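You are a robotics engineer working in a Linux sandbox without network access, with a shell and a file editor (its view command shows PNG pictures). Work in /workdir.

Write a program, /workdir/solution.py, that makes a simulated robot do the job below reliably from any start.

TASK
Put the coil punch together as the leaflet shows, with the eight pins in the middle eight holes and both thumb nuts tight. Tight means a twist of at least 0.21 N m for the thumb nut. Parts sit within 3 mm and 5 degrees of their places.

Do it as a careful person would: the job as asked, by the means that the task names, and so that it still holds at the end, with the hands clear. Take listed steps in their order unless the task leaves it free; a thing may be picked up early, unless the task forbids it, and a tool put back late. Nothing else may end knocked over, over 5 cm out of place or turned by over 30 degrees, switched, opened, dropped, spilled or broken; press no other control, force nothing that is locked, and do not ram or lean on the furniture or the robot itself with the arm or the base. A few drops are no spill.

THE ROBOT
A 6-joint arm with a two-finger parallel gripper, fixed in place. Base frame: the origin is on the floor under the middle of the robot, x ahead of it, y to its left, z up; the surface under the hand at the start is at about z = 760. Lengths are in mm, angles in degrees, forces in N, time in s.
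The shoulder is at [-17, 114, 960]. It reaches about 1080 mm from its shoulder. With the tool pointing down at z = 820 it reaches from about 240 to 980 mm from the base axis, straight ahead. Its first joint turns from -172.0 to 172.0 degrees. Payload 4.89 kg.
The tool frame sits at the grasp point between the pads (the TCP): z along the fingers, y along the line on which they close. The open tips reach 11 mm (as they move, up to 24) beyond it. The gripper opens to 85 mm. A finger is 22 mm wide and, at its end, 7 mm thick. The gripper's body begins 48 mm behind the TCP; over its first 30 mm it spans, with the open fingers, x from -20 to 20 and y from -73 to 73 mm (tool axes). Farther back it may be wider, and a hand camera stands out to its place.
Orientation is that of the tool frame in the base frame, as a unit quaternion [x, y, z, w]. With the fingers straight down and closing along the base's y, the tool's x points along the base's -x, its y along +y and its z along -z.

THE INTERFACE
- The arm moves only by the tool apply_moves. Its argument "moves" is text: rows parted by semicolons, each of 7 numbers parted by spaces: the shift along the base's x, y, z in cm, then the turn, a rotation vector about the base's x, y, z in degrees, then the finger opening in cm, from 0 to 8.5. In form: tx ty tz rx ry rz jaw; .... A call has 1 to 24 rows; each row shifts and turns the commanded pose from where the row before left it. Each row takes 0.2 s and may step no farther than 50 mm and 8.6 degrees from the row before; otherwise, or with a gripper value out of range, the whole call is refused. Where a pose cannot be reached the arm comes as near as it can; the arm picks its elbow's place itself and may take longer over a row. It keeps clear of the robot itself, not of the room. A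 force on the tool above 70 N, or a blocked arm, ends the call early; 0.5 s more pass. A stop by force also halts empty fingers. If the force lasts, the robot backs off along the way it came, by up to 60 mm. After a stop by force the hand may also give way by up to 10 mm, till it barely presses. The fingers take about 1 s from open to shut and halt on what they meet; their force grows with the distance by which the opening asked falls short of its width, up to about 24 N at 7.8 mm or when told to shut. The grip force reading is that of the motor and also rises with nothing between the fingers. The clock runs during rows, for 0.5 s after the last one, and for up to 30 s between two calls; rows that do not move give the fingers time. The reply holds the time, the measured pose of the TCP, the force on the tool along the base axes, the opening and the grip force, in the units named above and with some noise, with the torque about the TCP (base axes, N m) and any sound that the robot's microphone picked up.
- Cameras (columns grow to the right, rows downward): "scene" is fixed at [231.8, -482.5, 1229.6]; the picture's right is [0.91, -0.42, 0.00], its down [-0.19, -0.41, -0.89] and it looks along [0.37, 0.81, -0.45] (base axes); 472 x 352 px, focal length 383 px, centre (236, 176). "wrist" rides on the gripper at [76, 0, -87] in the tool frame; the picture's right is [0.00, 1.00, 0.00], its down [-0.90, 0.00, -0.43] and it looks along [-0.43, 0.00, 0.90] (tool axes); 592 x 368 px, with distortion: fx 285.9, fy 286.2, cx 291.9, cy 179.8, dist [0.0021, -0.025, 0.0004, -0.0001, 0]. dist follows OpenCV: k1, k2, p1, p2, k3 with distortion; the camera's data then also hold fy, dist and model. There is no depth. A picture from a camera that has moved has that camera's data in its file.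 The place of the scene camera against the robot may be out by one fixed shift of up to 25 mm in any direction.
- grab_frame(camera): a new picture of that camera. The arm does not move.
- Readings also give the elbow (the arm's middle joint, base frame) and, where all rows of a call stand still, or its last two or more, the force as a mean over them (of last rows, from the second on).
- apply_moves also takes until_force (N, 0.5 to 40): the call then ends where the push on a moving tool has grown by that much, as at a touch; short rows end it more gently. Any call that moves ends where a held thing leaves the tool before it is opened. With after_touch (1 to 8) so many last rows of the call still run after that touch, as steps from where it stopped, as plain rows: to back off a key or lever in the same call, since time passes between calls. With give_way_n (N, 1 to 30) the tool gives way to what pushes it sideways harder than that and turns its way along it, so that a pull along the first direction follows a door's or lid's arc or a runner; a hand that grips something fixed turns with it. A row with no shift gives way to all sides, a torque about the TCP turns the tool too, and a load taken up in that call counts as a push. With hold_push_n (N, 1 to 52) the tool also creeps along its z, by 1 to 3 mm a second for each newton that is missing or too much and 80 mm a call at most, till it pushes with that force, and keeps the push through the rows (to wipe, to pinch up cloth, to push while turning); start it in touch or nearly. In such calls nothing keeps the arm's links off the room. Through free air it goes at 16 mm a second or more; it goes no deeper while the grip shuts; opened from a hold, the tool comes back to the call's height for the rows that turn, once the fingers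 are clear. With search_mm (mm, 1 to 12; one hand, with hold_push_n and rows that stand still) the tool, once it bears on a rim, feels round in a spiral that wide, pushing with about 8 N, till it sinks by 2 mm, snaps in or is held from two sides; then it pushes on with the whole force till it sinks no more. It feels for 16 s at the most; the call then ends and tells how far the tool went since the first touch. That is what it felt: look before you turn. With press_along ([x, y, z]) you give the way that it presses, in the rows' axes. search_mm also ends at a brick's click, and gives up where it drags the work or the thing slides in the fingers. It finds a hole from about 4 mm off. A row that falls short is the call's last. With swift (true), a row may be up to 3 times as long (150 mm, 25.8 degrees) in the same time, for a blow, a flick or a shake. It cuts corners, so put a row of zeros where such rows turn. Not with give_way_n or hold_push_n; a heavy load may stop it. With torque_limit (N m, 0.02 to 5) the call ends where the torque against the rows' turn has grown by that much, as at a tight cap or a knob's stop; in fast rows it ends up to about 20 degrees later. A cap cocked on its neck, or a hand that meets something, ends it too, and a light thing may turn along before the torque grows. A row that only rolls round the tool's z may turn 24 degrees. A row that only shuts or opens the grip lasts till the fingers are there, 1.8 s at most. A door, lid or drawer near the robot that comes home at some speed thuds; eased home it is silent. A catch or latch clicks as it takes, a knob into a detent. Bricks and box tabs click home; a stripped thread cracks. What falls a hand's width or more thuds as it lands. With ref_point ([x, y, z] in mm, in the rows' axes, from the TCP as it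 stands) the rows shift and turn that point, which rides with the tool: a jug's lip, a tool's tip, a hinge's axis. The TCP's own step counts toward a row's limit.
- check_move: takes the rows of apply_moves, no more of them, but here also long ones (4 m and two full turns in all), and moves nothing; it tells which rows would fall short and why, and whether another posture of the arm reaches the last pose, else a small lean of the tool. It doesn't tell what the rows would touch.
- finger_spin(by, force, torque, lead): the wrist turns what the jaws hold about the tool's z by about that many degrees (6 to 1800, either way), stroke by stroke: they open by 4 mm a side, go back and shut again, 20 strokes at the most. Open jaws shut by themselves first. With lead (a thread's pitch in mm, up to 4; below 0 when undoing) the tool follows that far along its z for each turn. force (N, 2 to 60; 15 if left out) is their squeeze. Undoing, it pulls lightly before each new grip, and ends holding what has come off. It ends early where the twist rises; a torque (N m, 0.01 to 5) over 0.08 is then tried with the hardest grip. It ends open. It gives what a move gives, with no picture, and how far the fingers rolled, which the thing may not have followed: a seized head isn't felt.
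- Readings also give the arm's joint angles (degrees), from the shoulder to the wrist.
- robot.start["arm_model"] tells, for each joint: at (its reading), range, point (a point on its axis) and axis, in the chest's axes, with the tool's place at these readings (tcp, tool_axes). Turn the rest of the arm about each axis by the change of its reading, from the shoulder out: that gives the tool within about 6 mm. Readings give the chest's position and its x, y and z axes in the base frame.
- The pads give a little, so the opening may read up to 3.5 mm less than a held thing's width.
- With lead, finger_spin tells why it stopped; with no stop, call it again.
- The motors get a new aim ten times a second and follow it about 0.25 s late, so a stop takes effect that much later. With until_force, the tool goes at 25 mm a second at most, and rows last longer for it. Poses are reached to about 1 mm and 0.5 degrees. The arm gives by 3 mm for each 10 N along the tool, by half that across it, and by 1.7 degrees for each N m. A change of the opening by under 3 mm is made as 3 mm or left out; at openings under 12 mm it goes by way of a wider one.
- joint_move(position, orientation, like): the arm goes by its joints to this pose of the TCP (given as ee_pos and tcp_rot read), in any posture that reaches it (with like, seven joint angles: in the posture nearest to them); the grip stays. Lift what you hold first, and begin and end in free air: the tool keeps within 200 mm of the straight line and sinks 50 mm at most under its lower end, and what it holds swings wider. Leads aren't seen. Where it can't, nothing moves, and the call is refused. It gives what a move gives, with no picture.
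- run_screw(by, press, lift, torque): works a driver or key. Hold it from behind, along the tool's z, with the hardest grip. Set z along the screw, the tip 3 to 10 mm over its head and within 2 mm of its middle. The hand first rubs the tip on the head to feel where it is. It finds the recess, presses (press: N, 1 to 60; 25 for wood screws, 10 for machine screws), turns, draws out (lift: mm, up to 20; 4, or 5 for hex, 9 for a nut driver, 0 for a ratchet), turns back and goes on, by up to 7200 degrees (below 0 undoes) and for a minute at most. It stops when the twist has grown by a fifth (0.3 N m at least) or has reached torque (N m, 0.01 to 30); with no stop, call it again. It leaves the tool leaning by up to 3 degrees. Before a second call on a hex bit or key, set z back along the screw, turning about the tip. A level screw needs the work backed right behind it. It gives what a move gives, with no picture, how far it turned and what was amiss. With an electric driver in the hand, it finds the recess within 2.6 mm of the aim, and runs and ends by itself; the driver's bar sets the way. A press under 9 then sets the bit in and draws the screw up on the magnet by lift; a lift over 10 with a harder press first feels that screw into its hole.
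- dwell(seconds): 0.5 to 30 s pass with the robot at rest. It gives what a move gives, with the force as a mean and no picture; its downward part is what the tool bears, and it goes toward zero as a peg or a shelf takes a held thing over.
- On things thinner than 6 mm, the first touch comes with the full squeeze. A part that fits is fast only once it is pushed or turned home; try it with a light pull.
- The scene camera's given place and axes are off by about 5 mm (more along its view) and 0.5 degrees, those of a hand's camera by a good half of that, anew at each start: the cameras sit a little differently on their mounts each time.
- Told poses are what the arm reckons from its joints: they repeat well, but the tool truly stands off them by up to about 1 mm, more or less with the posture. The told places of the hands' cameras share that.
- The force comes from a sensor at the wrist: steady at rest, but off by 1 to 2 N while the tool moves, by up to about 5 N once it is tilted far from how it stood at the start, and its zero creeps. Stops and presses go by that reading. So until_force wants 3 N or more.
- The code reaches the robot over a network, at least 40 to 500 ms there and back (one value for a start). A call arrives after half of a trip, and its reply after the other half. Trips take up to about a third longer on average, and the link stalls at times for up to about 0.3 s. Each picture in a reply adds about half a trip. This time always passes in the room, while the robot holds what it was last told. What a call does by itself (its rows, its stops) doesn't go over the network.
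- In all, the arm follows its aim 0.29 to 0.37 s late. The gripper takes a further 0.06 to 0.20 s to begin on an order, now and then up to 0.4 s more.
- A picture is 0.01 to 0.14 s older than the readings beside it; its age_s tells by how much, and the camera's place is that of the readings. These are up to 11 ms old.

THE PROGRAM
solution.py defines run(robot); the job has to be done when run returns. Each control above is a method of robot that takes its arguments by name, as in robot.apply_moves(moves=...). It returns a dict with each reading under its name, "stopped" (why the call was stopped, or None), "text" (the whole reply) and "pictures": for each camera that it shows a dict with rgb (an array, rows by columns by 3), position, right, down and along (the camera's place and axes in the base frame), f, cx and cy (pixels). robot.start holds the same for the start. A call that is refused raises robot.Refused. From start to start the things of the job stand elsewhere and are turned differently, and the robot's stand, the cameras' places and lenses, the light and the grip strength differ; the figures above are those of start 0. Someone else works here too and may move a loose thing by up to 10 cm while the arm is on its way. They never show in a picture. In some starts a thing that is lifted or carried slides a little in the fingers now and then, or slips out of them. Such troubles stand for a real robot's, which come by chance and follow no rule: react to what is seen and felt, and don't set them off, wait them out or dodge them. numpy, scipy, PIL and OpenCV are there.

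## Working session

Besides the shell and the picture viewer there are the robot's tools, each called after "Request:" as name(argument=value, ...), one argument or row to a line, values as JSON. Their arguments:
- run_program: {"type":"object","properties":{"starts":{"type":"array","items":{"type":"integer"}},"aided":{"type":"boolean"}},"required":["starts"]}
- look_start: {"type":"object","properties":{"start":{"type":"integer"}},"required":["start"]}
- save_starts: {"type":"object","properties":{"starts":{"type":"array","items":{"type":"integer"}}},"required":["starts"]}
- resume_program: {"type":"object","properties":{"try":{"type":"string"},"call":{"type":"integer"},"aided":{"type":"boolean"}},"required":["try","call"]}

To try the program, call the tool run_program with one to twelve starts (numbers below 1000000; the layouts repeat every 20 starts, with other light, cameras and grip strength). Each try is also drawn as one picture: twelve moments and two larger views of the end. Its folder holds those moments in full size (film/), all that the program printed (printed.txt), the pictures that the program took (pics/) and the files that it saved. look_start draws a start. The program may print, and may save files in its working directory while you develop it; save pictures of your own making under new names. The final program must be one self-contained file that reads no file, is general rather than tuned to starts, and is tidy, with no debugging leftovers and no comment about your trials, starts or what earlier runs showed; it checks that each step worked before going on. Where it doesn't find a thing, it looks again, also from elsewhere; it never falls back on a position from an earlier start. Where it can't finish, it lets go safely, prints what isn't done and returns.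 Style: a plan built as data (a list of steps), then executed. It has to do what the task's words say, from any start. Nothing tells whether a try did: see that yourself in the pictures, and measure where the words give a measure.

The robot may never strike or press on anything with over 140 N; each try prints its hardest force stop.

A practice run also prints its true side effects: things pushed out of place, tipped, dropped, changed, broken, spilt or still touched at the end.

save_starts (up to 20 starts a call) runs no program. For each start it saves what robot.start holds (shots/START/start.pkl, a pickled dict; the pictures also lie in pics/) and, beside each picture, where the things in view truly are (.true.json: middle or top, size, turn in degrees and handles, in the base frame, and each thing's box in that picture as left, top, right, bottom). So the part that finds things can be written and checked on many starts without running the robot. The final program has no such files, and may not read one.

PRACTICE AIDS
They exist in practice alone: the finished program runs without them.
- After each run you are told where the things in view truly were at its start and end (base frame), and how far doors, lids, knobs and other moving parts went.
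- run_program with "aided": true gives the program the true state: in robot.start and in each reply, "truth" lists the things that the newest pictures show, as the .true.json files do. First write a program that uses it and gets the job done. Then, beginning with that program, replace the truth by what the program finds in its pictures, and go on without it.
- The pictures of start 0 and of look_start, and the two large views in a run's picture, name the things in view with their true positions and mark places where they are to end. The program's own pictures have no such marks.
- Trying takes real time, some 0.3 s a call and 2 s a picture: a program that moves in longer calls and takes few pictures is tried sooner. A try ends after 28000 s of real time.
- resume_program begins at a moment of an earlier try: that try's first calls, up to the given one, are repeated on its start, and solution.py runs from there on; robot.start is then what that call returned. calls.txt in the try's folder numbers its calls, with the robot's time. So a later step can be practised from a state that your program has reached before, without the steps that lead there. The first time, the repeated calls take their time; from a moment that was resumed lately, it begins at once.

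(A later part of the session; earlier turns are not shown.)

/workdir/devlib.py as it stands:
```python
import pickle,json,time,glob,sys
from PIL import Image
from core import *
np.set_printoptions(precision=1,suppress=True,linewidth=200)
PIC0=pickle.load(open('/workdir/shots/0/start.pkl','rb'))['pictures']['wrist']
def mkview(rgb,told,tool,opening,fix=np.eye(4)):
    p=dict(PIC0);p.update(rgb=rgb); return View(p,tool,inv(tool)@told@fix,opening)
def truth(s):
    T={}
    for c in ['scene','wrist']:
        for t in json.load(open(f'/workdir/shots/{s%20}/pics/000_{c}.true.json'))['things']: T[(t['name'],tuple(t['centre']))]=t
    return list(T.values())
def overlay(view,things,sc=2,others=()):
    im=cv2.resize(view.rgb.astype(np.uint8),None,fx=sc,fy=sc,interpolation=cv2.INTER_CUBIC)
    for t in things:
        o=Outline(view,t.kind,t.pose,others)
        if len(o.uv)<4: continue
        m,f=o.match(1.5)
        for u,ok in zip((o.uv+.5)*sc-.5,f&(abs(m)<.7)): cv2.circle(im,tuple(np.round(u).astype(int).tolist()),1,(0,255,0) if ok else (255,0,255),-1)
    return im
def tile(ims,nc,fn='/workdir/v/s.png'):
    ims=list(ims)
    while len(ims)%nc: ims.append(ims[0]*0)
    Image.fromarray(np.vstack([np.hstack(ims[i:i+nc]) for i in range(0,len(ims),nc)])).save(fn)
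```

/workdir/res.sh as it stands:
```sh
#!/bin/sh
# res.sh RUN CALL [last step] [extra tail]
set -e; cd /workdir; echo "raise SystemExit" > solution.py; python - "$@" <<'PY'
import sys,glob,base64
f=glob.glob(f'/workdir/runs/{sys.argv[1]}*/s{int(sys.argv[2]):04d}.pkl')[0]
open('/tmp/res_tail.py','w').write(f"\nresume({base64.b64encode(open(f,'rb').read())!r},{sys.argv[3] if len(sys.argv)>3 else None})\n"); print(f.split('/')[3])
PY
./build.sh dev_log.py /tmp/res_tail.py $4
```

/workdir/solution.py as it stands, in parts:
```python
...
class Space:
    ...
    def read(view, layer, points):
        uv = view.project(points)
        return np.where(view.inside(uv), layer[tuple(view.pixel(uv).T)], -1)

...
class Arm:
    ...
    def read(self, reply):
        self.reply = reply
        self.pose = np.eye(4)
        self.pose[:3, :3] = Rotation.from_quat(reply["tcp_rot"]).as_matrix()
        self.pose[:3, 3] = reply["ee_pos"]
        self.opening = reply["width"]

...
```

```bash
cd /workdir && ./res.sh 061_start147 343 8 && python -c "import ast;ast.parse(open('solution.py').read())" && cat src/h_work.py
```

```text
061_start147
# ---------------------------------------------------------------- the work

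@dataclass
class Step:
    name: str
    action: object
    kind: Kind = None
    seat: np.ndarray = None     # the part's place in the base's frame
    mouth: float = POST_TOP     # height of its underside where it meets post, dowel or hole

    @property
    def drop(self):
        return self.mouth - self.seat[2, 3]


PITCH, THREAD_START = 1.25, 7.6
TIGHT, SNUG = 0.28, 0.42        # N m: the twist that has to be felt, and the one that is tried for after it


class Fitter(Hand):
    """Carries out the steps."""

    def attempt(self, step):
        """Carries out a step, and puts things right after each trouble. Tells whether it is done."""
        self.misses = []
        for self.tries in range(9):
            try:
                if self.tries:
                    self.recover(step)
                step.action(self, step)
                return True
            except Exception as trouble:
                print(f"{step.name}: {trouble}")
        return False

    def recover(self, step):
        """Draws back. A part that has given trouble twice is put down and looked at afresh; a lost one is sought."""
        self.withdraw()
        if self.lost and not self.held:
            self.arm.grip(85)
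            if not (self.lost.kind is step.kind and self.seek_on_guide(self.lost, step)):
                self.search(self.lost)
            self.lost = None
        if self.held and (self.grip not in GRIPS.get(step.kind, ()) or step.kind is TRAY or self.tries % 2 == 0):
            thing = self.held
            self.put_away()
            self.search(thing)

    def retire(self):
        """Leaves the hand empty and clear of everything."""
        with suppress(Exception):
            self.withdraw()
            if self.held:
                self.put_away()
        if self.held:
            self.arm.rise(-300, step=3, until_force=4)
            self.let_go()
        self.arm.move(self.chain.within_reach(raised(self.arm.aim, max(0.0, CARRY + 60 - self.arm.aim[2, 3]))),
                      until_force=30)

    def survey(self, step):
        """Finds the base, calibrates the camera on it, and then finds all other parts."""
        if not self.bench:
            self.find_leaflet()
        bench, views = self.bench, self.overview(np.random.uniform(-1, 1, 2) * 40 * bool(self.tries))
        bench.things = self.chart(views, *self.whole_table()).find(BASE)
        if not bench.things:
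            raise Trouble("the base is not to be seen")
        self.calibrate()
        for view in views:
            view.pose = view.tool @ self.arm.mount
        chart = self.chart(views, *self.whole_table())
        if not bench.take_stock(chart):
            chart = self.chart(views + self.overview((-60, 110)), *self.whole_table())
            if not bench.take_stock(chart):
                raise Trouble("not all the parts are to be seen")
        bench.note_floor(chart)

    def seating(self, step, T, obstacles):
        """The grips with which the hand can bring a part to its seat on a base at this pose, with their costs."""
        for grip in GRIPS[step.kind]:
            cost = self.strain(T @ step.seat @ grip.tool, step.drop + 25, grip, obstacles)
            if step.kind is TRAY and self.strain(T @ FRONT @ grip.tool, LOOK, grip, obstacles) is None:
                continue
            if cost is not None:
                yield cost + grip.cost, grip

    def grip_for(self, thing, step):
        """The best grip that serves both where the thing lies and at its seat, or None."""
        base = self.bench.base
        apart_from_punch = self.bench.obstacles(without=[base, *base.riders, thing])
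        around = apart_from_punch if self.on_guide(thing, step) else self.bench.obstacles(without=[thing])
        return self.choose(thing, self.seating(step, base.pose, apart_from_punch), around)

    def on_guide(self, thing, step):
        """Whether a part is in the slot, on its post or in its hole, if only part of the way."""
        x, y, z, *swing = six_of(inv(self.bench.base.pose @ step.seat) @ thing.pose)
        if step.kind is TRAY:
            return abs(x) < 8 and -110 < y < 5 and abs(z) < 10 and np.linalg.norm(swing) < 12
        return np.hypot(x, y) < 4 and -3 < z < step.drop and abs(thing.pose[2, 2]) > 0.96

    def fetch(self, step):
        """Takes a part for the step. One that lies awkwardly is moved to a better place first."""
        for _ in range(8):
            seat = self.bench.base.pose @ step.seat
            thing = min(self.bench.loose(step.kind), key=lambda part: apart(part.pose, seat))
            grip = self.grip_for(thing, step)
            if not grip:
                self.carry(thing, self.havens(thing))
            elif self.approach(thing, grip):
                return self.take(thing, grip)
        raise Trouble(f"the {step.kind.name} cannot be taken")

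    # -- the tray

    def plan_room(self):
        """The pulls on the base after which the tray can go in and all seats are in reach, and the ground needed."""
        base, light = self.bench.base, self.bench.loose(TRAY, STOP, SPRING, NUT)
        room = self.bench.room([thing for thing in self.bench.things if thing not in (base, *light)])
        obstacles = self.bench.obstacles(without=[base, *light])

        def can_pull(pulls):
            T = base.pose
            for post, shift in pulls:
                if self.post_grip(T, post, shift, obstacles) is None:
                    return False
                T = dragged(T, post, shift)[-1]
            return all(any(self.seating(step, T, obstacles)) for step in PLAN if step.kind)

        for plans in drag_plans(base.pose, room):
            for _, pulls, passed in plans[:60]:
                if can_pull(pulls):
                    return pulls, [Thing(CORRIDOR, passed[-1])] + [Thing(SLEDGE, T) for T in passed[1:]]
        raise Trouble("there is no room to slide the tray in")

    def make_room(self):
        """Takes one step toward a clear way into the slot. Tells whether it was clear already."""
        pulls, ground = self.plan_room()
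        for thing in self.bench.loose(STOP, SPRING, NUT, TRAY):
            needed = ground[1:] if thing.kind is TRAY else ground
            if any(area.covers(thing.skin[:, :2], 15).any() for area in needed):
                self.carry(thing, self.free_places(thing, ground))
                return False
        if pulls:
            self.drag(*pulls[0])
        return not pulls

    def bring_before_slot(self, tray, step):
        base = self.bench.base
        for _ in range(16):
            if not self.make_room():
                continue
            if not tray.is_at(base.pose @ FRONT, 7, 4):
                self.carry(tray, [base.pose @ FRONT] + self.free_places(tray, [Thing(CORRIDOR, base.pose)]))
                continue
            self.travel(raised(base.pose @ pose(y=50) @ self.grip_for(tray, step).tool, 160))
            if self.sight(base, [self.view()]) and tray.is_at(base.pose @ FRONT, 7, 4):
                return
            self.search(base)
        raise Trouble("the tray cannot be brought before the slot")

    def enter_slot(self, step):
        """Lifts the held tray to the slot and pushes its front edge in."""
        self.lift(10)
        for side, height in ((0, 2), (0, 3.5), (0.8, 2), (-0.8, 2), (0, 0.7)):
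            track = self.bench.base.pose @ pose(side, 0, step.seat[2, 3] + height)
            self.arm.settle(track @ pose(y=-126) @ inv(self.hold), apply(self.hold, (0, 56, 0)), 0.25, 0.4, 0.15)
            if self.push_to(-106, 1.5, 5):
                return
            self.push_to(-133, 4, 30)
        self.arm.rise(-14, step=1, until_force=3)
        self.let_go()
        raise Trouble("the tray does not enter the slot")

    def slide_in(self, step):
        tray = self.bench.all_of(TRAY)[0]
        if not self.on_guide(tray, step):
            self.bring_before_slot(tray, step)
        self.fetch(step)
        if self.on_guide(tray, step):
            depth = (inv(self.bench.base.pose) @ tray.pose)[1, 3]
            self.arm.move(self.bench.base.pose @ pose(0, depth, step.seat[2, 3] + 1) @ inv(self.hold), step=2)
        else:
            self.enter_slot(step)
        self.push_to(step.seat[1, 3] - 4, 4, 10)
        self.push_to(step.seat[1, 3] + 4, 1, 4)
        self.arm.rise(-4, step=1, until_force=3)
        self.leave(step)

    def push_to(self, depth, step, force):
        """Moves the held tray along the slot to that y of the base. Tells whether it got there without that force."""
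        base = self.bench.base.pose
        length = depth - (inv(base) @ self.arm.aim @ self.hold)[1, 3]
        arrived = self.arm.move(shifted(self.arm.aim, length * base[:3, 1]), step=step, until_force=force)
        self.check_hold()
        return arrived

    # -- parts that go on from above

    def look_at_seat(self, step, stand, target, reach):
        self.travel(stand)
        view = self.view()
        if not self.weigh_up(view):
            raise Trouble(f"the {step.kind.name} cannot be made out in the fingers")
        if not self.sight(target, [view], reach):
            self.search(self.bench.base)
            raise Trouble("the base is not where it was")

    def aim_at(self, step):
        """Looks at the base and at the held part from beside the seat. Gives the seat's pose."""
        base = self.bench.base
        if step.kind is PIN:
            carrier = self.bench.all_of(CARRIER)[0]
            self.look_at_seat(step, base.pose @ step.seat @ pose(0, 31, step.drop + 12) @ inv(self.hold), carrier, 6)
            return carrier.pose @ pose(step.seat[0, 3], 0, -29)
        above = raised(base.pose @ step.seat, CARRY - TABLE - step.seat[2, 3]) @ inv(self.hold)
        obstacles = self.bench.obstacles(without=[self.held])
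        middle = (inv(above) @ base.pose)[:2, 3]
        sides = [above @ pose(np.clip(middle[0] + 25, -60, 60), y) for y in both(55)]
        stand = max(sides, key=lambda T: self.chain.reaches(T) * gap(obstacles, self.body(), [T])
                    - 0.05 * apart(T, base.pose))
        self.look_at_seat(step, stand, base, 12)
        if step.kind is NUT:
            stud = Thing(STUD, base.pose @ step.seat)
            self.look_at_seat(step, raised(stud.pose, step.drop + 9) @ inv(self.hold) @ pose(x=-26), stud, 3)
            return stud.pose
        return base.pose @ step.seat

    def bring_over(self, step, seat):
        """Holds the part right above its mouth."""
        mouth = raised(seat, step.drop) @ inv(self.hold)
        self.arm.move(raised(mouth, min(25.0, self.arm.aim[2, 3] - mouth[2, 3]) if step.kind is not STOP else 100))
        heading = 0.08 if step.kind.is_long else 0.3
        self.arm.settle(raised(mouth, 3 + self.doubt), self.hold[:3, 3], 0.2, heading=heading)

    def thread_on(self, step):
        """Lowers the held part past its mouth. Gives its seat."""
        for offset in FEELERS:
            seat = self.aim_at(step) @ pose(*offset)
            self.bring_over(step, seat)
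            if self.arm.rise(-9 - self.doubt, step=1, until_force=4 if step.kind in (PIN, NUT) else 5):
                return seat
            self.touched_at(TABLE + step.mouth)
            self.lift(28)
        raise Trouble(f"the {step.kind.name} does not go on")

    def lower_to(self, seat, height):
        """Lowers the held part to that height over its seat. Tells whether it went freely, with neither end caught."""
        way = height - self.height_over(seat)
        if way > -1:
            return True
        if not self.held.kind.is_long:
            return self.arm.rise(way, step=3, until_force=5)
        before = self.arm.torque()
        return self.arm.rise(way, step=3, until_force=5) and np.linalg.norm(self.arm.torque() - before) < 0.15

    def slide_down(self, seat):
        """Lowers the held part to its seat. Where it catches, as on the posts' shoulders, it feels its way on."""
        kind, heading = self.held.kind, yaw_of(self.arm.pose)
        for catches in range(5):
            if catches:
                self.arm.follow([], rest=3, hold_push_n=5, search_mm=2)
                self.arm.aim = self.arm.pose
                self.check_hold()
                if kind.is_long and abs(wrap(yaw_of(self.arm.pose) - heading)) > 3:
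                    raise Trouble(f"the {kind.name} is on one post only")
            if self.lower_to(seat, max(3, TABLE + SHOULDER - 3 - seat[2, 3])) and self.lower_to(seat, 3):
                self.arm.rise(-5, step=1, until_force=3)
            if self.height_over(seat) < (5 if kind.is_long or catches > 1 else 2.5):
                return
        raise Trouble(f"the {kind.name} sticks on its way down")

    def hold_on_guide(self, step):
        """Gets a part into the fingers and past its mouth. Gives its seat."""
        if not self.held:
            self.fetch(step)
            if self.on_guide(self.held, step):
                return self.bench.base.pose @ step.seat
            self.lift()
        return self.thread_on(step)

    def put_on(self, step):
        self.slide_down(self.hold_on_guide(step))
        self.leave(step)

    def leave(self, step):
        """Lets go of the part, and checks by eye that it sits in its place."""
        thing, base = self.held, self.bench.base
        self.let_go()
        seat = thing.pose = base.pose @ step.seat
        fit = refine([self.view()], thing.kind, seat, (0.7, 0.7, 0.5, 0.3, 0.3, 0.3), self.bench.others(thing))
        if not (fit.good(0.5, 15) and thing.is_at(fit.pose, 3, 3)):
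            self.lost = thing
            raise Trouble(f"the {thing.kind.name} is not seen in its place")
        base.riders.append(thing)

    def seek_on_guide(self, thing, step):
        """Looks for a part that was lost near its seat, in it or on the way into it. Tells whether it is there."""
        base, kind = self.bench.base, step.kind
        if apart(thing.pose, base.pose @ step.seat) > (115 if kind is TRAY else 15):
            return False
        views = self.look_round((base.pose @ step.seat @ pose(y=-70 * (kind is TRAY)))[:2, 3], CARRY + 50)
        if not self.sight(base, views):
            base.move_to(self.track_down(base))
            return False
        if kind is TRAY:
            stations, slack = [pose(y=-out) for out in range(0, 112, 8)], (0, 4, 3, 3, 0, 0)
        else:
            stations, slack = [pose(z=up) for up in np.arange(0, step.drop - 2, 8)], (0, 0, 4, 0, 5 * kind.is_long, 0)
        others = [other for other in self.bench.things if other is not thing]
        fits = [refine(views, kind, sweep(views, kind, base.pose @ step.seat @ station, slack, others),
                       (0.7, 0.7, 1, 0.5, 0.5, 0.3), others) for station in stations]
        fit = max(fits, key=lambda fit: fit.support)
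        if fit.good(0.6, 30):
            thing.pose = fit.pose
        return fit.good(0.6, 30)

    # -- the nuts

    def screw_on(self, step):
        seat = self.hold_on_guide(step)
        if self.height_over(seat) > THREAD_START + 1:
            self.slide_down(raised(seat, THREAD_START))
        for _ in range(4):
            why = self.arm.spin(by=900, force=15, torque=TIGHT, lead=PITCH)
            if why:
                break
        if "torque asked" not in (why or "") or self.height_over(seat) > 4.5:
            self.lost = self.held
            self.let_go()
            raise Trouble(f"the thumb nut did not run down ({why})")
        for _ in range(2):
            self.arm.spin(by=40, force=15, torque=SNUG, lead=PITCH)
        self.leave(step)


PLAN = [
    Step("find the parts", Fitter.survey),
    Step("chip tray into the slot", Fitter.slide_in, TRAY, pose(0, -12, 8), 50),
    Step("paper stop on the dowels", Fitter.put_on, STOP, pose(DOWEL_X, -32, DECK), DECK + 14),
    Step("stripper plate on the posts", Fitter.put_on, STRIPPER, pose(0, ROW, 43)),
    *[Step(f"spring {n} on its post", Fitter.put_on, SPRING, pose(x, ROW, 49)) for n, x in enumerate(POSTS, 1)],
    Step("pin carrier on the springs", Fitter.put_on, CARRIER, pose(0, ROW, 74)),
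    *[Step(f"pin {n} in its hole", Fitter.put_on, PIN, pose(x, ROW, 45), 86) for n, x in enumerate(HOLES[2:10], 1)],
    Step("pressure bar on the posts", Fitter.put_on, BAR, pose(0, ROW, 86)),
    *[Step(f"thumb nut {n} tight", Fitter.screw_on, NUT, pose(x, ROW, 107)) for n, x in enumerate(POSTS, 1)],
]


def run(robot):
    fitter, remaining = Fitter(robot), list(PLAN)
    while remaining and fitter.attempt(remaining[0]):
        remaining.pop(0)
    fitter.retire()
    print("Not done: " + "; ".join(step.name for step in remaining) if remaining else "The coil punch is put together.")
```

Request:
resume_program(
  try="061_start147",
  call=343,
)

```text
start 147: the program ran to its end; ended at 1344 s after 344 calls; force stops 0; side effects: none; picture: runs/062_start147/film.png
truly, at the start (base frame, mm): punch base middle [424.0, 305.0, 823.0], turned -66.0 degrees; chip tray middle [674.0, 231.0, 775.0], turned 168.0 degrees; paper stop middle [598.0, -258.0, 770.0], turned -61.0 degrees; stripper plate middle [593.0, 543.0, 777.0], turned -81.0 degrees; pin carrier middle [657.0, 553.0, 780.0], turned -81.0 degrees; pressure bar middle [721.0, 563.0, 784.0], turned -81.0 degrees; punch pin middle [626.0, 23.0, 790.0], turned -81.0 degrees; punch pin middle [631.0, -7.0, 790.0], turned -81.0 degrees; punch pin middle [636.0, -37.0, 790.0], turned -81.0 degrees; punch pin middle [640.0, -66.0, 790.0], turned -81.0 degrees; punch pin middle [661.0, 28.0, 790.0], turned -81.0 degrees; punch pin middle [666.0, -1.0, 790.0], turned -81.0 degrees; punch pin middle [671.0, -31.0, 790.0], turned -81.0 degrees; punch pin middle [676.0, -60.0, 790.0], turned -81.0 degrees; die spring middle [733.0, 6.0, 772.0], turned -172.0 degrees; die spring middle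 [549.0, 63.0, 772.0], turned 125.0 degrees
truly, at the end (base frame, mm): punch base middle [537.0, 273.0, 823.0], turned -36.0 degrees; chip tray middle [521.0, 252.0, 783.0], turned -37.0 degrees; paper stop middle [468.0, 284.0, 810.0], turned -37.0 degrees; stripper plate middle [552.0, 293.0, 806.0], turned -36.0 degrees; pin carrier middle [553.0, 292.0, 840.0], turned -36.0 degrees; pressure bar middle [721.0, 563.0, 784.0], turned -81.0 degrees; punch pin middle [661.0, 206.0, 764.0], turned -45.0 degrees; punch pin middle [631.0, -7.0, 790.0], turned -81.0 degrees; punch pin middle [636.0, -37.0, 790.0], turned -81.0 degrees; punch pin middle [640.0, -66.0, 790.0], turned -81.0 degrees; punch pin middle [661.0, 28.0, 790.0], turned -81.0 degrees; punch pin middle [666.0, -1.0, 790.0], turned -81.0 degrees; punch pin middle [671.0, -31.0, 790.0], turned -81.0 degrees; punch pin middle [676.0, -60.0, 790.0], turned -81.0 degrees; die spring middle [631.0, 235.0, 821.0], turned -168.0 degrees; die spring middle [474.0, 350.0, 821.0], turned 157.0 degrees
pin 1 in its hole: the punch pin cannot be taken
pin 1 in its hole: the punch pin cannot be taken
pin 1 in its hole: the punch pin cannot be taken
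pin 1 in its hole: the punch pin cannot be taken
pin 1 in its hole: the punch pin cannot be taken
pin 1 in its hole: the punch pin cannot be taken
pin 1 in its hole: the punch pin cannot be taken
pin 1 in its hole: the punch pin cannot be taken
pin 1 in its hole: the punch pin cannot be taken
Not done: pin 1 in its hole
```

```bash
cd /workdir && cat lg; ./lg 062_start147 | head -60; ls runs/062_start147 runs/062_start147/pics | head -40; cat dev_log.py
```

```text
#!/bin/sh
grep -v '\] view\|move 0 {} OK' /workdir/runs/$1*/log.txt | sed 's/^[^[]*\[/[/; s/  */ /g; s/\[ /[/g; s/ \]/]/g; s/.until_force.: //' | cut -c1-200
[343] == 7 pin 1 in its hole t=734 cpu=1
[348] settle [-0.35 -0.46 -0.74] [-0.08 0.12 -0.57]
[349] move 7 {4} OK z 43.1 yaw -39.4 tilt 24.9 F [-0.2 0.6 1.1] M [-0.1 -0.07 0.02] w 0.0
[350] move 16 {4} STOP row 15: F z 31.2 yaw -39.4 tilt 24.8 F [-0.4 0.5 1.6] M [-0.07 -0.13 -0.03] w 0.0
[351] move 15 {'hold_push_n': 6, 'press_along': [0, 0, -1]} OK z 26.4 yaw -39.4 tilt 25.0 F [-2.9 3.4 6.7] M [-0.11 -0.16 -0.03] w 0.0
[372] fit measure pin block [3, 4, 5] d [-0.22 -0.12 -0.98 -0. 0. -0.07] at [652. -18.8 759.] 98.75 sup 0.89/352
[372] fit find_in_nest punch pin [3, 4, 5] d [-0.07 0.1 0.58 0.05 0.38 -0.] at [627.3 22.8 763.6] 98.75 sup 0.22/159
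[382] HUNT punch pin [6, 7, 8] [663. 206. 767.] t82 y47 0.85/192
[392] HUNT punch pin [9, 10, 11] [663. 206. 765.] t83 y47 0.87/164|[648. 246. 824.] t162 y-125 0.43/82
[421] TROUBLE the punch pin cannot be taken
[422] move 10 {30} OK z 162.2 yaw 138.8 tilt 9.9 F [-0.3 0.6 0.6] M [-0.11 -0.04 -0.03] w 61.2
[422] == 7 pin 1 in its hole t=912 cpu=33
[454] TROUBLE the punch pin cannot be taken
[455] move 10 {30} OK z 163.1 yaw 138.1 tilt 9.9 F [-1.2 1.1 0.] M [-0.15 -0.16 -0.02] w 61.2
[455] == 7 pin 1 in its hole t=964 cpu=45
[487] TROUBLE the punch pin cannot be taken
[488] move 10 {30} OK z 163.5 yaw 136.1 tilt 9.9 F [-0.9 0.4 0.3] M [-0.07 -0.11 -0.05] w 61.2
[488] == 7 pin 1 in its hole t=1016 cpu=57
[520] TROUBLE the punch pin cannot be taken
[521] move 10 {30} OK z 163.4 yaw 136.4 tilt 9.9 F [-0.3 0.3 0.5] M [-0.05 -0.04 -0.03] w 61.2
[521] == 7 pin 1 in its hole t=1068 cpu=69
[553] TROUBLE the punch pin cannot be taken
[554] move 10 {30} OK z 163.4 yaw 138.1 tilt 9.9 F [-0.5 0.2 0.3] M [-0.03 -0.06 -0.03] w 61.2
[554] == 7 pin 1 in its hole t=1120 cpu=81
[586] TROUBLE the punch pin cannot be taken
[587] move 10 {30} OK z 163.2 yaw 136.9 tilt 9.9 F [-0.9 0.2 0.3] M [-0.04 -0.13 -0.04] w 61.2
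[587] == 7 pin 1 in its hole t=1175 cpu=96
[619] TROUBLE the punch pin cannot be taken
[620] move 10 {30} OK z 164.0 yaw 138.5 tilt 9.8 F [-0.6 0.8 0.2] M [-0.12 -0.06 -0.03] w 61.2
[620] == 7 pin 1 in its hole t=1229 cpu=110
[652] TROUBLE the punch pin cannot be taken
[653] move 10 {30} OK z 164.0 yaw 137.1 tilt 9.9 F [-1.1 0.9 0.2] M [-0.11 -0.15 -0.04] w 61.2
[653] == 7 pin 1 in its hole t=1284 cpu=126
[685] TROUBLE the punch pin cannot be taken
[686] move 10 {30} OK z 163.9 yaw 137.6 tilt 9.9 F [-0.3 0.8 0.2] M [-0.11 -0.04 -0.02] w 61.2
[687] move 1 {30} OK z 203.8 yaw 137.6 tilt 9.9 F [-0.6 1.3 0.6] M [-0.19 -0.09 -0.02] w 61.2
[687] END
runs/062_start147:
calls.txt
film
film.png
h006.pkl
h009.pkl
log.txt
pics
printed.txt
s0343.pkl
s0422.pkl
s0455.pkl
s0488.pkl
s0521.pkl
s0554.pkl
s0587.pkl
s0620.pkl
s0653.pkl
s0687.pkl
solution.py
v000.pkl
v001.pkl
v002.pkl
v003.pkl
v004.pkl
v005.pkl
v006.pkl
v007.pkl
v008.pkl
v009.pkl
v010.pkl
v011.pkl
v012.pkl
v013.pkl
v014.pkl
v015.pkl
v016.pkl
v017.pkl
v018.pkl
v019.pkl

import pickle,time,traceback,sys,base64
np.set_printoptions(precision=2,suppress=True,linewidth=200)
LOG=open('log.txt','w'); VIEWS=[]; NCALL=[0]; FITTER=[None]; TRUTH=[None]
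KINDS={k.name:k for k in list(globals().values()) if isinstance(k,Kind)}
def log(*a): print(f'[{NCALL[0]}]',*a,file=LOG,flush=True)
def _wrap(owner,name,after=None,before=None):
    g=globals(); f=getattr(owner,name) if owner else g[name]
    def w(*a,**k):
        if before: before(*a,**k)
        r=f(*a,**k)
        if after: after(r,*a,**k)
        return r
    if owner: setattr(owner,name,w)
    else: g[name]=w
def _state(h):
    b=h.bench
    if not b: return None
    ix=lambda t:[i for i,o in enumerate(b.things) if o is t][0]
    return dict(things=[(t.kind.name,t.pose,[ix(r) for r in t.riders]) for t in b.things],leaf=b.leaflet.pose,bare=b.bare.astype(np.int16),foreign=b.foreign.astype(np.int16),
        mount=h.arm.mount,aim=h.arm.aim,jaw=h.arm.jaw,held=h.held and (ix(h.held),h.hold,(h.grip.tool,h.grip.width,h.grip.opening,h.grip.cost)),call=NCALL[0])
def _restore(h,d):
    h.bench=b=Bench(leaflet_thing(d['leaf'])); b.things=[Thing(KINDS[k],T) for k,T,_ in d['things']]
    for t,(_,_,r) in zip(b.things,d['things']): t.riders=[b.things[i] for i in r]
    b.bare,b.foreign=d['bare'].astype(float),d['foreign'].astype(float); h.arm.mount,h.arm.aim,h.arm.jaw=d['mount'],d['aim'],d['jaw']; NCALL[0]=d['call']
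    if d['held']: h.held,h.hold,h.grip=b.things[d['held'][0]],d['held'][1],Grip(*d['held'][2])
def _v(v,*a):
    v.n=len(VIEWS); VIEWS.append(0); log('view',v.n)
    h=FITTER[0]
    pickle.dump(dict(v=(v.rgb.astype(np.uint8),v.pose,v.tool,v.opening),load=v.load and (v.load.kind.name,v.load.pose),things=[(t.kind.name,t.pose) for t in h.bench.things] if h.bench else [],leaf=h.bench and h.bench.leaflet.pose,truth=TRUTH[0]),open(f'v{v.n:03d}.pkl','wb'))
_wrap(Hand,'view',_v)
def _init(r,s,*a):
    FITTER[0]=s
    if STATE: _restore(s,STATE)
_wrap(Hand,'__init__',_init)
def _f(r,s,poses,jaw=None,rest=0,**o):
    if o or not r or not poses: log('  move',len(poses),o,'OK' if r else 'STOP '+str(s.reply['stopped']).replace('the force on the tool changed by as much as was asked','F').replace('stopped in ','').split(';')[0][:70],'z %.1f'%(s.pose[2,3]-TABLE),'yaw %.1f tilt %.1f'%(yaw_of(s.pose),180-tilt_of(s.pose)),'F',np.array(s.reply['wrist_force']),'M',np.array(s.reply['wrist_torque']),'w',s.opening)
_wrap(Arm,'follow',_f)
_wrap(Arm,'torque',lambda r,s:log('  torque',r))
_wrap(Arm,'settle',lambda r,s,goal,point=(0,0,0),*a,**k:log('  settle',(apply(goal,point)-apply(s.pose,point)).ravel(),rotvec(goal@inv(s.pose))))
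def _r(r,views,kind,T,spread,others=(),pivot=SAME,prior=None):
    if sys._getframe(3).f_code.co_name not in('find','<listcomp>','calibrate','hunt','fit_freely'):
        log('  fit',sys._getframe(2).f_code.co_name,kind.name,[getattr(v,'n',0) for v in views],'d',six_of(inv(T@pivot)@r.pose@pivot),'at',r.pose[:3,3].round(1),round(yaw_of(r.pose),2),'sup %.2f/%d'%(r.support,r.count))
_wrap(None,'refine',_r)
_wrap(None,'calibrate',lambda r,*a:log('calib',r[0][:3,3],six_of(inv(a[2])@r[0]),r[1][:3,3],round(yaw_of(r[1]),2)))
_wrap(None,'find_leaflet',lambda r,*a:log('leaflet',r[0][:2,3],round(yaw_of(r[0])),round(r[1],2)))
def _h(r,views,kind,known,middle,half,height,hints=()):
    log('HUNT',kind.name,[v.n for v in views],'|'.join('%s t%.0f y%.0f %.2f/%d'%(((f.pose@kind.middle)[:3,3]).round(),tilt_of(f.pose),yaw_of(f.pose),f.support,f.count) for f in r[:3]))
    pickle.dump(([v.n for v in views],kind.name,[(t.kind.name,t.pose) for t in known if t.kind.name!='leaflet'],middle,half,height),open(f'h{views[0].n:03d}.pkl','wb'))
_wrap(None,'hunt',_h)
_wrap(Hand,'take',before=lambda s,t,g:log('take',t.kind.name,'w',g.width,'tilt %.0f tool tilt %.0f'%(tilt_of(t.pose),180-tilt_of(t.pose@g.tool))))
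_wrap(Hand,'set_down',before=lambda s,p:log('set_down',p[:3,3].round(),'tilt %.0f tool tilt %.0f'%(tilt_of(p),180-tilt_of(p@inv(s.hold)))))
_wrap(Trouble,'__init__',before=lambda s,m,*a:log('TROUBLE',m))
class _Robot:
    def __init__(s,r): 
        s.r=r; s.start=dict(r.start); s.Refused=r.Refused
        if STATE: s.start['pictures']={'wrist':dict(right=[1,0,0],down=[0,1,0],along=[0,0,1],position=[0,0,0])}
    def __getattr__(s,n):
        def f(**k):
            NCALL[0]+=1; r=getattr(s.r,n)(**k); t=r.get('text','')
            if n=='grab_frame': TRUTH[0]=r.get('truth')
            if n=='check_move' and 'every row is in reach' not in t: log('check',t[:200])
            if n=='finger_spin': log('spin',k,{a:b for a,b in r.items() if a not in('text','pictures','tcp_rot','elbow','joint angles','chest position','chest axes','time_s','finger_force')})
            for w in ('thud','click','crack'):
                if w in t: log('SOUND',w)
            return r
        return f
for _i,_s in enumerate(PLAN):
    def _mk(a,i):
        def w(f,s):
            log('== ',i,s.name,'t=%.0f cpu=%.0f'%(f.arm.reply['time_s'],time.process_time()))
            pickle.dump((i,_state(f)),open(f's{NCALL[0]:04d}.pkl','wb'))
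            try: return a(f,s)
            except Trouble: raise
            except Exception: log('Error',traceback.format_exc()); raise
        return w
    _s.action=_mk(_s.action,_i)
_rec=Fitter.recover
def _recover(f,s):
    try: return _rec(f,s)
    except Trouble: raise
    except Exception: log('Error',traceback.format_exc()); raise
Fitter.recover=_recover
_run=run; STATE=None
def resume(blob,last=None):
    global STATE
    i,STATE=pickle.loads(base64.b64decode(blob)); PLAN[:]=PLAN[i:last]
def run(robot):
    try: _run(_Robot(robot))
    except Exception: log(traceback.format_exc()); print('CRASH',traceback.format_exc()[-300:])
    if FITTER[0]: pickle.dump((len(PLAN),_state(FITTER[0])),open(f's{NCALL[0]:04d}.pkl','wb'))
    log('END')
```

```bash
cd /workdir && sed -n 1,200p runs/062_start147/log.txt | cut -c1-200 | sed -n '/HUNT punch pin \[9/,$p' | head -50; cat src/e_arm.py | sed -n 60,175p
```

```text
[392] HUNT punch pin [9, 10, 11] [663. 206. 765.] t83 y47 0.87/164|[648. 246. 824.] t162 y-125 0.43/82
[396]   move 0 {} OK z 82.8 yaw 137.7 tilt 9.9 F [-0.4  0.3  0.8] M [-0.05 -0.06 -0.03] w 61.2
[397] view 12
[400]   move 0 {} OK z 82.8 yaw 137.7 tilt 9.9 F [-0.5  0.3  0.6] M [-0.05 -0.08 -0.03] w 61.2
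[401] view 13
[404]   move 0 {} OK z 82.8 yaw 138.9 tilt 9.9 F [-0.4  0.2  0.8] M [-0.04 -0.06 -0.04] w 61.2
[405] view 14
[408]   move 0 {} OK z 82.7 yaw 138.4 tilt 9.8 F [-0.5  0.1  0.9] M [-0.02 -0.06 -0.03] w 61.2
[409] view 15
[412]   move 0 {} OK z 82.5 yaw 136.9 tilt 9.9 F [-0.3  0.3  0.6] M [-0.05 -0.05 -0.02] w 61.2
[413] view 16
[416]   move 0 {} OK z 82.5 yaw 138.2 tilt 9.9 F [-0.9  0.3  1. ] M [-0.06 -0.14 -0.03] w 61.2
[417] view 17
[420]   move 0 {} OK z 82.5 yaw 138.8 tilt 9.9 F [-0.5  1.   1.1] M [-0.15 -0.08 -0.01] w 61.2
[421] view 18
[421] TROUBLE the punch pin cannot be taken
[422]   move 10 {'until_force': 30} OK z 162.2 yaw 138.8 tilt 9.9 F [-0.3  0.6  0.6] M [-0.11 -0.04 -0.03] w 61.2
[422] ==  7 pin 1 in its hole t=912 cpu=33
[425]   move 0 {} OK z 82.9 yaw 136.3 tilt 9.9 F [-0.1  0.2  0.5] M [-0.03  0.   -0.02] w 61.2
[426] view 19
[429]   move 0 {} OK z 82.9 yaw 138.1 tilt 9.9 F [-0.5  0.4  0.7] M [-0.07 -0.06 -0.01] w 61.2
[430] view 20
[433]   move 0 {} OK z 82.8 yaw 136.5 tilt 9.9 F [-0.4  0.7  0.9] M [-0.12 -0.06 -0.02] w 61.2
[434] view 21
[437]   move 0 {} OK z 82.8 yaw 138.0 tilt 9.9 F [-0.4  0.5  0.8] M [-0.1  -0.06 -0.03] w 61.2
[438] view 22
[441]   move 0 {} OK z 82.8 yaw 137.0 tilt 9.9 F [-0.4  0.7  0.7] M [-0.12 -0.06 -0.02] w 61.2
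[442] view 23
[445]   move 0 {} OK z 82.9 yaw 138.1 tilt 9.9 F [-0.3  0.   0.4] M [-0.02 -0.04 -0.03] w 61.2
[446] view 24
[449]   move 0 {} OK z 82.9 yaw 136.6 tilt 9.9 F [-0.3  1.2  0.7] M [-0.16 -0.03 -0.01] w 61.2
[450] view 25
[453]   move 0 {} OK z 83.0 yaw 138.1 tilt 9.9 F [0.  0.7 0.9] M [-0.12  0.    0.  ] w 61.2
[454] view 26
[454] TROUBLE the punch pin cannot be taken
[455]   move 10 {'until_force': 30} OK z 163.1 yaw 138.1 tilt 9.9 F [-1.2  1.1  0. ] M [-0.15 -0.16 -0.02] w 61.2
[455] ==  7 pin 1 in its hole t=964 cpu=45
[458]   move 0 {} OK z 83.5 yaw 136.6 tilt 9.9 F [-1.   0.9  1.2] M [-0.13 -0.15 -0.01] w 61.2
[459] view 27
[462]   move 0 {} OK z 83.4 yaw 136.1 tilt 9.9 F [-0.5  1.   0.8] M [-0.14 -0.07 -0.01] w 61.2
[463] view 28
[466]   move 0 {} OK z 83.3 yaw 136.6 tilt 9.9 F [-0.9  0.4  0.9] M [-0.06 -0.13 -0.02] w 61.2
[467] view 29
[470]   move 0 {} OK z 83.3 yaw 136.1 tilt 9.9 F [-0.9  0.7  1.1] M [-0.11 -0.13  0.  ] w 61.2
[471] view 30
[474]   move 0 {} OK z 83.3 yaw 136.1 tilt 9.9 F [-0.6  1.   0.9] M [-0.15 -0.1   0.  ] w 61.2
[475] view 31
[478]   move 0 {} OK z 83.3 yaw 136.1 tilt 9.9 F [-1.2  0.8  1. ] M [-0.13 -0.17 -0.01] w 61.2
[479] view 32
[482]   move 0 {} OK z 83.3 yaw 136.1 tilt 9.9 F [-0.8  0.6  1.2] M [-0.1  -0.11 -0.01] w 61.2
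        lean = rotvec(pose(yaw=-yaw) @ B @ inv(A))
        shift = B[:3, 3] - A[:3, 3]
        n = int(max(1, np.ceil(np.linalg.norm(shift) / step), np.ceil(np.hypot(yaw, np.linalg.norm(lean)) / swing)))
        poses = [pose(yaw=s * yaw) @ turn(*s * lean) @ A for s in np.arange(1, n + 1) / n]
        for i, T in enumerate(poses):
            T[:3, 3] = A[:3, 3] + shift * (i + 1) / n
        return poses

    def through(self, start, goals, step=40.0):
        poses = [start]
        for goal in goals:
            poses += self.between(poses[-1], goal, step, 8.0)
        return poses[1:]

    def reaches(self, *poses):
        return all(self.solve(T) is not None for T in poses)

    def drawn_in(self, T, distance):
        """The pose, that much nearer to the robot."""
        outward = np.r_[T[:2, 3] - self.points[0, :2], 0]
        return shifted(T, -distance * outward / np.linalg.norm(outward))

    def within_reach(self, T):
        """The nearest pose toward the robot that the arm reaches."""
        nearer = (self.drawn_in(T, distance) for distance in range(0, 300, 15))
        return next((near for near in nearer if self.reaches(near)), T)


class Arm:
    """Moves the tool to poses, and takes pictures."""

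    def __init__(self, robot):
        self.robot, self.chain = robot, Chain(robot.start)
        self.read(robot.start)
        self.aim, self.jaw = self.pose, min(self.opening, 85.0)
        self.mount = inv(self.pose) @ told_pose(robot.start["pictures"]["wrist"])

    def read(self, reply):
        self.reply = reply
        self.pose = np.eye(4)
        self.pose[:3, :3] = Rotation.from_quat(reply["tcp_rot"]).as_matrix()
        self.pose[:3, 3] = reply["ee_pos"]
        self.opening = reply["width"]

    def torque(self):
        """The torque on the tool at rest, as a mean of several readings."""
        return np.mean([self.robot.dwell(seconds=0.5)["wrist_torque"] for _ in range(4)], axis=0)

    def rows(self, poses):
        steps = [np.r_[(B[:3, 3] - A[:3, 3]) / 10, rotvec(B @ inv(A)), self.jaw / 10]
                 for A, B in zip([self.aim] + poses, poses)]
        return "; ".join(" ".join(f"{value:.4f}" for value in step) for step in steps)

    def can_follow(self, poses):
        some = poses[::-1][::len(poses) // 24 + 1][::-1]
        return not self.robot.check_move(moves=self.rows(some)).get("would fall short")

    def follow(self, poses, jaw=None, rest=0, **options):
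        """Runs through the poses, a row each. Tells whether it got to the end."""
        self.jaw = self.jaw if jaw is None else float(np.clip(jaw, 0, 85))
        poses = poses + [poses[-1] if poses else self.aim] * rest
        for first in range(0, len(poses), 24):
            some = poses[first:first + 24]
            self.read(self.robot.apply_moves(moves=self.rows(some), **options))
            self.aim = some[-1]
            miss = six_of(inv(self.aim) @ self.pose)
            if self.reply["stopped"] or np.linalg.norm(miss[:3]) > 12 or np.linalg.norm(miss[3:]) > 3:
                self.aim = self.pose
                return False
        return True

    def move(self, *goals, step=40.0, **options):
        return self.follow(self.chain.through(self.aim, goals, step), **options)

    def rise(self, height, **options):
        return self.move(raised(self.aim, height), **options)

    def grip(self, opening):
        self.follow([], jaw=opening, rest=3)

    def spin(self, **options):
        """Turns what the fingers hold, stroke by stroke. Gives the reason if it ends early."""
        self.read(self.robot.finger_spin(**options))
        self.aim, self.jaw = self.pose, self.opening
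        return self.reply["stopped"]

    def settle(self, goal, point=(0, 0, 0), across=0.6, height=1.0, heading=1.0):
        """Brings a point of the tool's frame to where the goal has it, within these tolerances.

        The arm ignores tiny corrections, and lands a little differently after each larger one. So it
        steps aside and comes back, aiming off by its mean error, till it happens to land well.
        """
        self.move(goal)
        errors = []
        for _ in range(10):
            if (abs(rotvec(goal @ inv(self.pose))) < (0.45, 0.45, heading)).all():
                break
            errors.append(rotvec(self.pose @ inv(self.aim)))
            aim = turn(*-np.mean(errors, axis=0)) @ goal
            aim[:3, 3] = self.aim[:3, 3]
            self.follow([aim @ pose(yaw=1.2), aim], rest=1)
        errors = []
        for attempt in range(24):
            miss = apply(goal, point) - apply(self.pose, point)
            if np.hypot(*miss[:2]) < across * (1 + attempt / 20) and abs(miss[2]) < height * (1 + attempt / 20):
                break
            errors.append(self.aim[:3, 3] + miss)
            aim = self.aim.copy()
            aim[:3, 3] = np.mean(errors, axis=0)
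            self.follow([shifted(aim, [1.5, 1.5, 1.5]), aim], rest=1)

    def view(self):
        picture = self.robot.grab_frame(camera="wrist")["pictures"]["wrist"]
        return View(picture, self.pose, self.mount, self.opening)
```

```bash
cd /workdir && grep -n "def is_at" -A8 src/*.py; grep -n "def measure" -A22 src/*.py; grep -n "def fit_freely" -A22 src/*.py; cat sim.py; python show.py 062_start147 1 2 None 12o 14o 16o 11o
```

```text
src/b_shapes.py:183:    def is_at(self, T, distance, angle):
src/b_shapes.py-184-        return np.linalg.norm((self.pose - T)[:3, 3]) < distance and angle_between(self.pose, T) < angle
src/b_shapes.py-185-
src/b_shapes.py-186-
src/b_shapes.py-187-# ---------------------------------------------------------------- the parts
src/b_shapes.py-188-
src/b_shapes.py-189-DECK, ROW, SHOULDER, POST_TOP = 40.0, 25.0, 107.0, 125.0
src/b_shapes.py-190-POSTS = (-98.0, 98.0)
src/b_shapes.py-191-HOLES = (np.arange(12) - 5.5) * 12.7
src/c_view.py:263:def measure(views, kind, T, reach, swing=0.0, others=(), lift=0.4):
src/c_view.py-264-    """Measures a thing that may have shifted by `reach` mm and swung by `swing` degrees from a pose."""
src/c_view.py-265-    if kind is PIN and tilt_of(T) > 20:
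src/c_view.py-266-        return trace_pin(views, T, (reach / 2, reach / 2, 0, 0, swing), others)
src/c_view.py-267-    swing = 0.0 if kind.is_round and abs(T[2, 2]) > 0.99 else swing
src/c_view.py-268-    T = sweep(views, kind, T, (reach, reach, 0, 0, 0, swing), others, level_pivot(kind, T))
src/c_view.py-269-    return refine(views, kind, T, (3, 3, lift, 0, 0, 3 if swing else 0), others, level_pivot(kind, T))
src/c_view.py-270-
src/c_view.py-271-
src/c_view.py-272-def calibrate(views, T, mount):
src/c_view.py-273-    """Fits the camera's mount along with the base's pose. Gives both."""
src/c_view.py-274-    spread = np.array([5, 5, 0, 0, 0, 3, 4, 4, 4, 0.6, 0.6, 0.6])
src/c_view.py-275-    alone = [refine([view], BASE, sweep([view], BASE, T, (13, 13, 0, 0, 0, 2)), (5, 5, 5, 1, 1, 3))
src/c_view.py-276-             for view in views]
src/c_view.py-277-    usable = [(view, fit.pose) for view, fit in zip(views, alone) if fit.good(0.55, 120)]
src/c_view.py-278-    if len(usable) < 3:
src/c_view.py-279-        raise Trouble("the base is not seen well enough to calibrate the camera")
src/c_view.py-280-    spots = [Outline(view, BASE, found) for view, found in usable]
src/c_view.py-281-
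src/c_view.py-282-    def pixels(change):
src/c_view.py-283-        for view in views:
src/c_view.py-284-            view.pose = view.tool @ mount @ motion(change[6:])
src/c_view.py-285-        return np.concatenate([o.view.project(apply(T @ motion(change[:6]), o.points)).ravel() for o in spots])
src/d2_hunt.py:133:def fit_freely(views, kind, T, others):
src/d2_hunt.py-134-    """Fits all freedoms of a thing that lies roughly at a pose, or in another attitude that looks much the same."""
src/d2_hunt.py-135-    spin = 0 if kind.is_round else 1
src/d2_hunt.py-136-    if kind.is_long:
src/d2_hunt.py-137-        T = sweep(views, kind, T, (8, 3, 8, 0, 4, 2), others, kind.middle)
src/d2_hunt.py-138-    elif kind is not PIN:
src/d2_hunt.py-139-        T = sweep(views, kind, T, (5, 4, 6, 12, 14, 10 * spin), others, kind.middle)
src/d2_hunt.py-140-    fits = []
src/d2_hunt.py-141-    for swap in [(0, 0, 0)] + MARKS[kind].swaps:
src/d2_hunt.py-142-        alike = nudged(T, (0, 0, 0, *swap), kind.middle)
src/d2_hunt.py-143-        if kind.is_long:
src/d2_hunt.py-144-            alike = sweep(views, kind, alike, (2, 5, 5, 36, 1, 1), others, kind.middle)
src/d2_hunt.py-145-        if kind is not PIN:
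src/d2_hunt.py-146-            fits.append(refine(views, kind, alike, (3, 3, 3, 6, 6, 6 * spin), others, kind.middle))
src/d2_hunt.py-147-        elif tilt_of(T) < 5:
src/d2_hunt.py-148-            standing = sweep(views, kind, alike, (5, 5, 9, 0, 0, 0), others)
src/d2_hunt.py-149-            fits.append(refine(views, kind, standing, (3, 3, 3, 0, 0, 0), others))
src/d2_hunt.py-150-        else:
src/d2_hunt.py-151-            fits.append(trace_pin(views, alike, (2.5, 2.5, 3, 14, 6), others))
src/d2_hunt.py-152-    return max(fits, key=lambda fit: fit.support)
src/d2_hunt.py-153-
src/d2_hunt.py-154-
src/d2_hunt.py-155-def hunt(views, kind, known, middle, half, height, hints=()):
from devlib import *
KINDS={k.name:k for k in list(globals().values()) if isinstance(k,Kind)}
def fitter(run,call):
    d=glob.glob(f'/workdir/runs/{run}*')[0]; n=int(d.split('start')[1])
    class R: start=pickle.load(open(f'/workdir/shots/{n%20}/start.pkl','rb'))
    h=Fitter(R); i,d=pickle.load(open(f'{d}/s{call:04d}.pkl','rb'))
    h.bench=b=Bench(leaflet_thing(d['leaf'])); b.things=[Thing(KINDS[k],T) for k,T,_ in d['things']]
    for t,(_,_,r) in zip(b.things,d['things']): t.riders=[b.things[i] for i in r]
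    b.bare,b.foreign=d['bare'].astype(float),d['foreign'].astype(float); h.arm.mount,h.arm.aim,h.arm.jaw=d['mount'],d['aim'],d['jaw']
    return h,i
```

View /workdir/v/s.png

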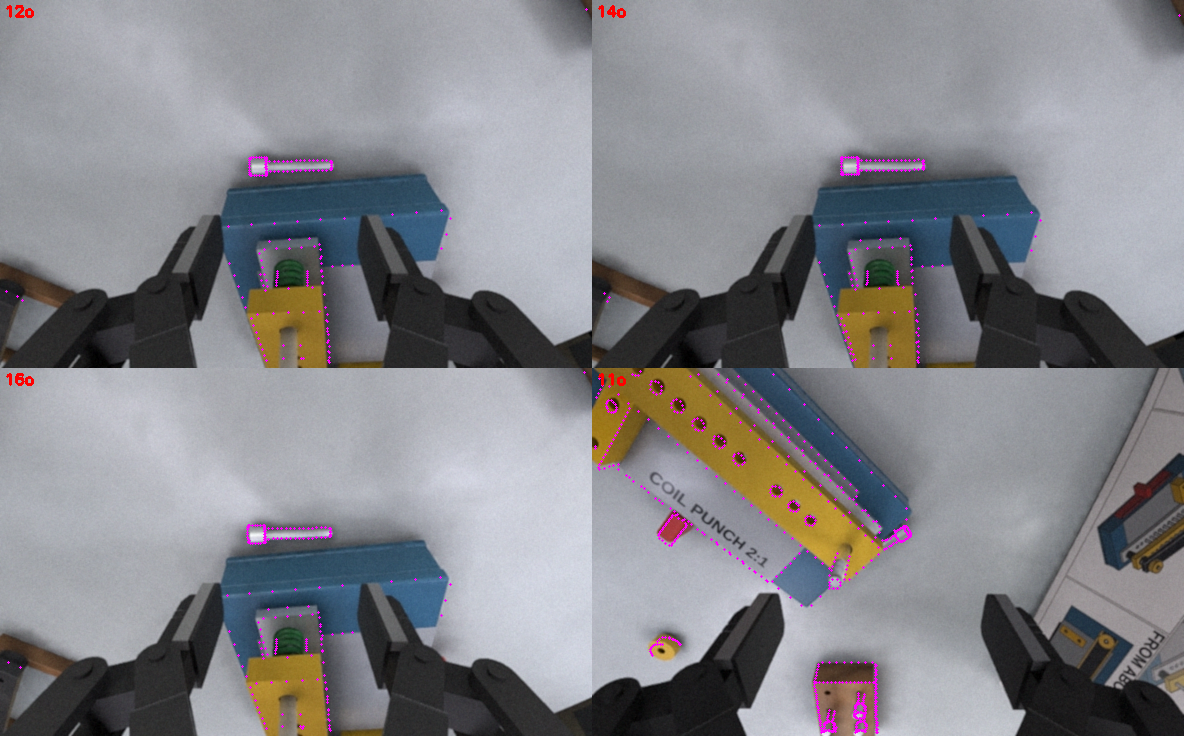

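```bash
cd /workdir && sed -n '/^def trace_pin/,/^def measure/p' src/c_view.py; cat show.py; cat devlib.py
```

```text
def trace_pin(views, T, spread, others=()):
    """Fits a fallen pin by its gleam, as its outline fades into its shadow. Freedoms: x, y, z, tilt, heading."""
    along, across = np.arange(-5, 58, 2.0) / 51, span(7.5, 1.25)
    gleam = ramp(abs(across) - np.where(along > 0.8, 3.8, 1.8)[:, None], 0.8, -0.8) * (abs(along - 0.5) < 0.5)[:, None]
    rows = [view.shows(apply(T, np.outer(along, (0, 0, 51))), others, -0.5) for view in views]
    usable = [(view, seen) for view, seen in zip(views, rows) if seen.mean() > 0.4]
    if not usable:
        return Fit(T, 0.0, 0)
    best = np.r_[(T @ PIN.middle)[:3, 3], tilt_of(T), np.degrees(np.arctan2(T[1, 2], T[0, 2]))]
    dice = np.random.default_rng(0)
    for scale in 0.7 ** np.arange(10):
        guesses = best + np.vstack([np.zeros(5), dice.normal(size=(150, 5))]) * spread * scale
        middle, (tilt, heading) = guesses[:, :3], np.radians(guesses[:, 3:].T)
        half = 25.5 * np.c_[np.sin(tilt) * np.cos(heading), np.sin(tilt) * np.sin(heading), np.cos(tilt)]
        scores = []
        for view, seen in usable:
            side = np.cross(half, middle - view.eye)
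            side /= np.linalg.norm(side, axis=1, keepdims=True)
            marks = (middle - half, middle + half, middle + half + side)
            tip, head, edge = (view.project(mark)[:, None, None] for mark in marks)
            uv = tip + (head - tip) * along[seen, None, None] + (edge - head) * across[:, None]
            light = sample(view.colour("steel"), uv.reshape(len(guesses), -1, 2))
            wanted = gleam[seen].ravel() - gleam[seen].mean()
            scores.append(light @ wanted / len(wanted) / wanted.std() / np.hypot(light.std(1), 0.08))
        score = np.average(scores, 0, [seen.sum() for _, seen in usable])
        best = guesses[score.argmax()]
    found = pose(*best[:3], best[4]) @ turn(y=best[3]) @ inv(PIN.middle)
    return Fit(found, float(score.max()), 2 * sum(seen.sum() for _, seen in usable))


def level_pivot(kind, T):
    """The middle of a thing at a pose, with level axes, in the thing's frame."""
    return inv(T) @ pose(*(T @ kind.middle)[:3, 3])


def measure(views, kind, T, reach, swing=0.0, others=(), lift=0.4):
from devlib import *
KINDS={k.name:k for k in (BASE,TRAY,STOP,STRIPPER,CARRIER,BAR,SPRING,NUT,PIN,BLOCK)}
def rundir(r): return glob.glob(f'/workdir/runs/{r}*')[0]
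def load(r,n):
    d=pickle.load(open(f'{rundir(r)}/v{n:03d}.pkl','rb')); v=mkview(*d['v'])
    if d['load']: v.load=Thing(KINDS[d['load'][0]],d['load'][1])
    v.things=[Thing(KINDS[k],T) for k,T in d['things']]; v.leaf=d['leaf']
    return v
if __name__=='__main__':
    r=sys.argv[1]; sc=float(sys.argv[2]); nc=int(sys.argv[3]); crop=eval(sys.argv[4]) or (0,592,0,368); ims=[]
    for a in sys.argv[5:]:
        v=load(r,int(a.rstrip('o')))
        if a.endswith('o'):
            im=overlay(v,[],sc); 
            for t in v.things:
                w=copy(v); own=v.load and np.allclose(t.pose,v.load.pose)
                if own: w.load=None
                o=Outline(w,t.kind,t.pose,[x for x in v.things if x is not t and not(own)])
                for u in (o.uv+.5)*sc-.5: cv2.circle(im,tuple(np.round(u).astype(int).tolist()),1,(255,0,255),-1)
        else: im=overlay(v,[],sc)
        im=im[int(crop[2]*sc):int(crop[3]*sc),int(crop[0]*sc):int(crop[1]*sc)].copy(); cv2.putText(im,a,(4,16),0,.5,(255,0,0),2); ims.append(im)
    tile(ims,nc)
import pickle,json,time,glob,sys
from PIL import Image
from core import *
np.set_printoptions(precision=1,suppress=True,linewidth=200)
PIC0=pickle.load(open('/workdir/shots/0/start.pkl','rb'))['pictures']['wrist']
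def mkview(rgb,told,tool,opening,fix=np.eye(4)):
    p=dict(PIC0);p.update(rgb=rgb); return View(p,tool,inv(tool)@told@fix,opening)
def truth(s):
    T={}
    for c in ['scene','wrist']:
        for t in json.load(open(f'/workdir/shots/{s%20}/pics/000_{c}.true.json'))['things']: T[(t['name'],tuple(t['centre']))]=t
    return list(T.values())
def overlay(view,things,sc=2,others=()):
    im=cv2.resize(view.rgb.astype(np.uint8),None,fx=sc,fy=sc,interpolation=cv2.INTER_CUBIC)
    for t in things:
        o=Outline(view,t.kind,t.pose,others)
        if len(o.uv)<4: continue
        m,f=o.match(1.5)
        for u,ok in zip((o.uv+.5)*sc-.5,f&(abs(m)<.7)): cv2.circle(im,tuple(np.round(u).astype(int).tolist()),1,(0,255,0) if ok else (255,0,255),-1)
    return im
def tile(ims,nc,fn='/workdir/v/s.png'):
    ims=list(ims)
    while len(ims)%nc: ims.append(ims[0]*0)
    Image.fromarray(np.vstack([np.hstack(ims[i:i+nc]) for i in range(0,len(ims),nc)])).save(fn)
```

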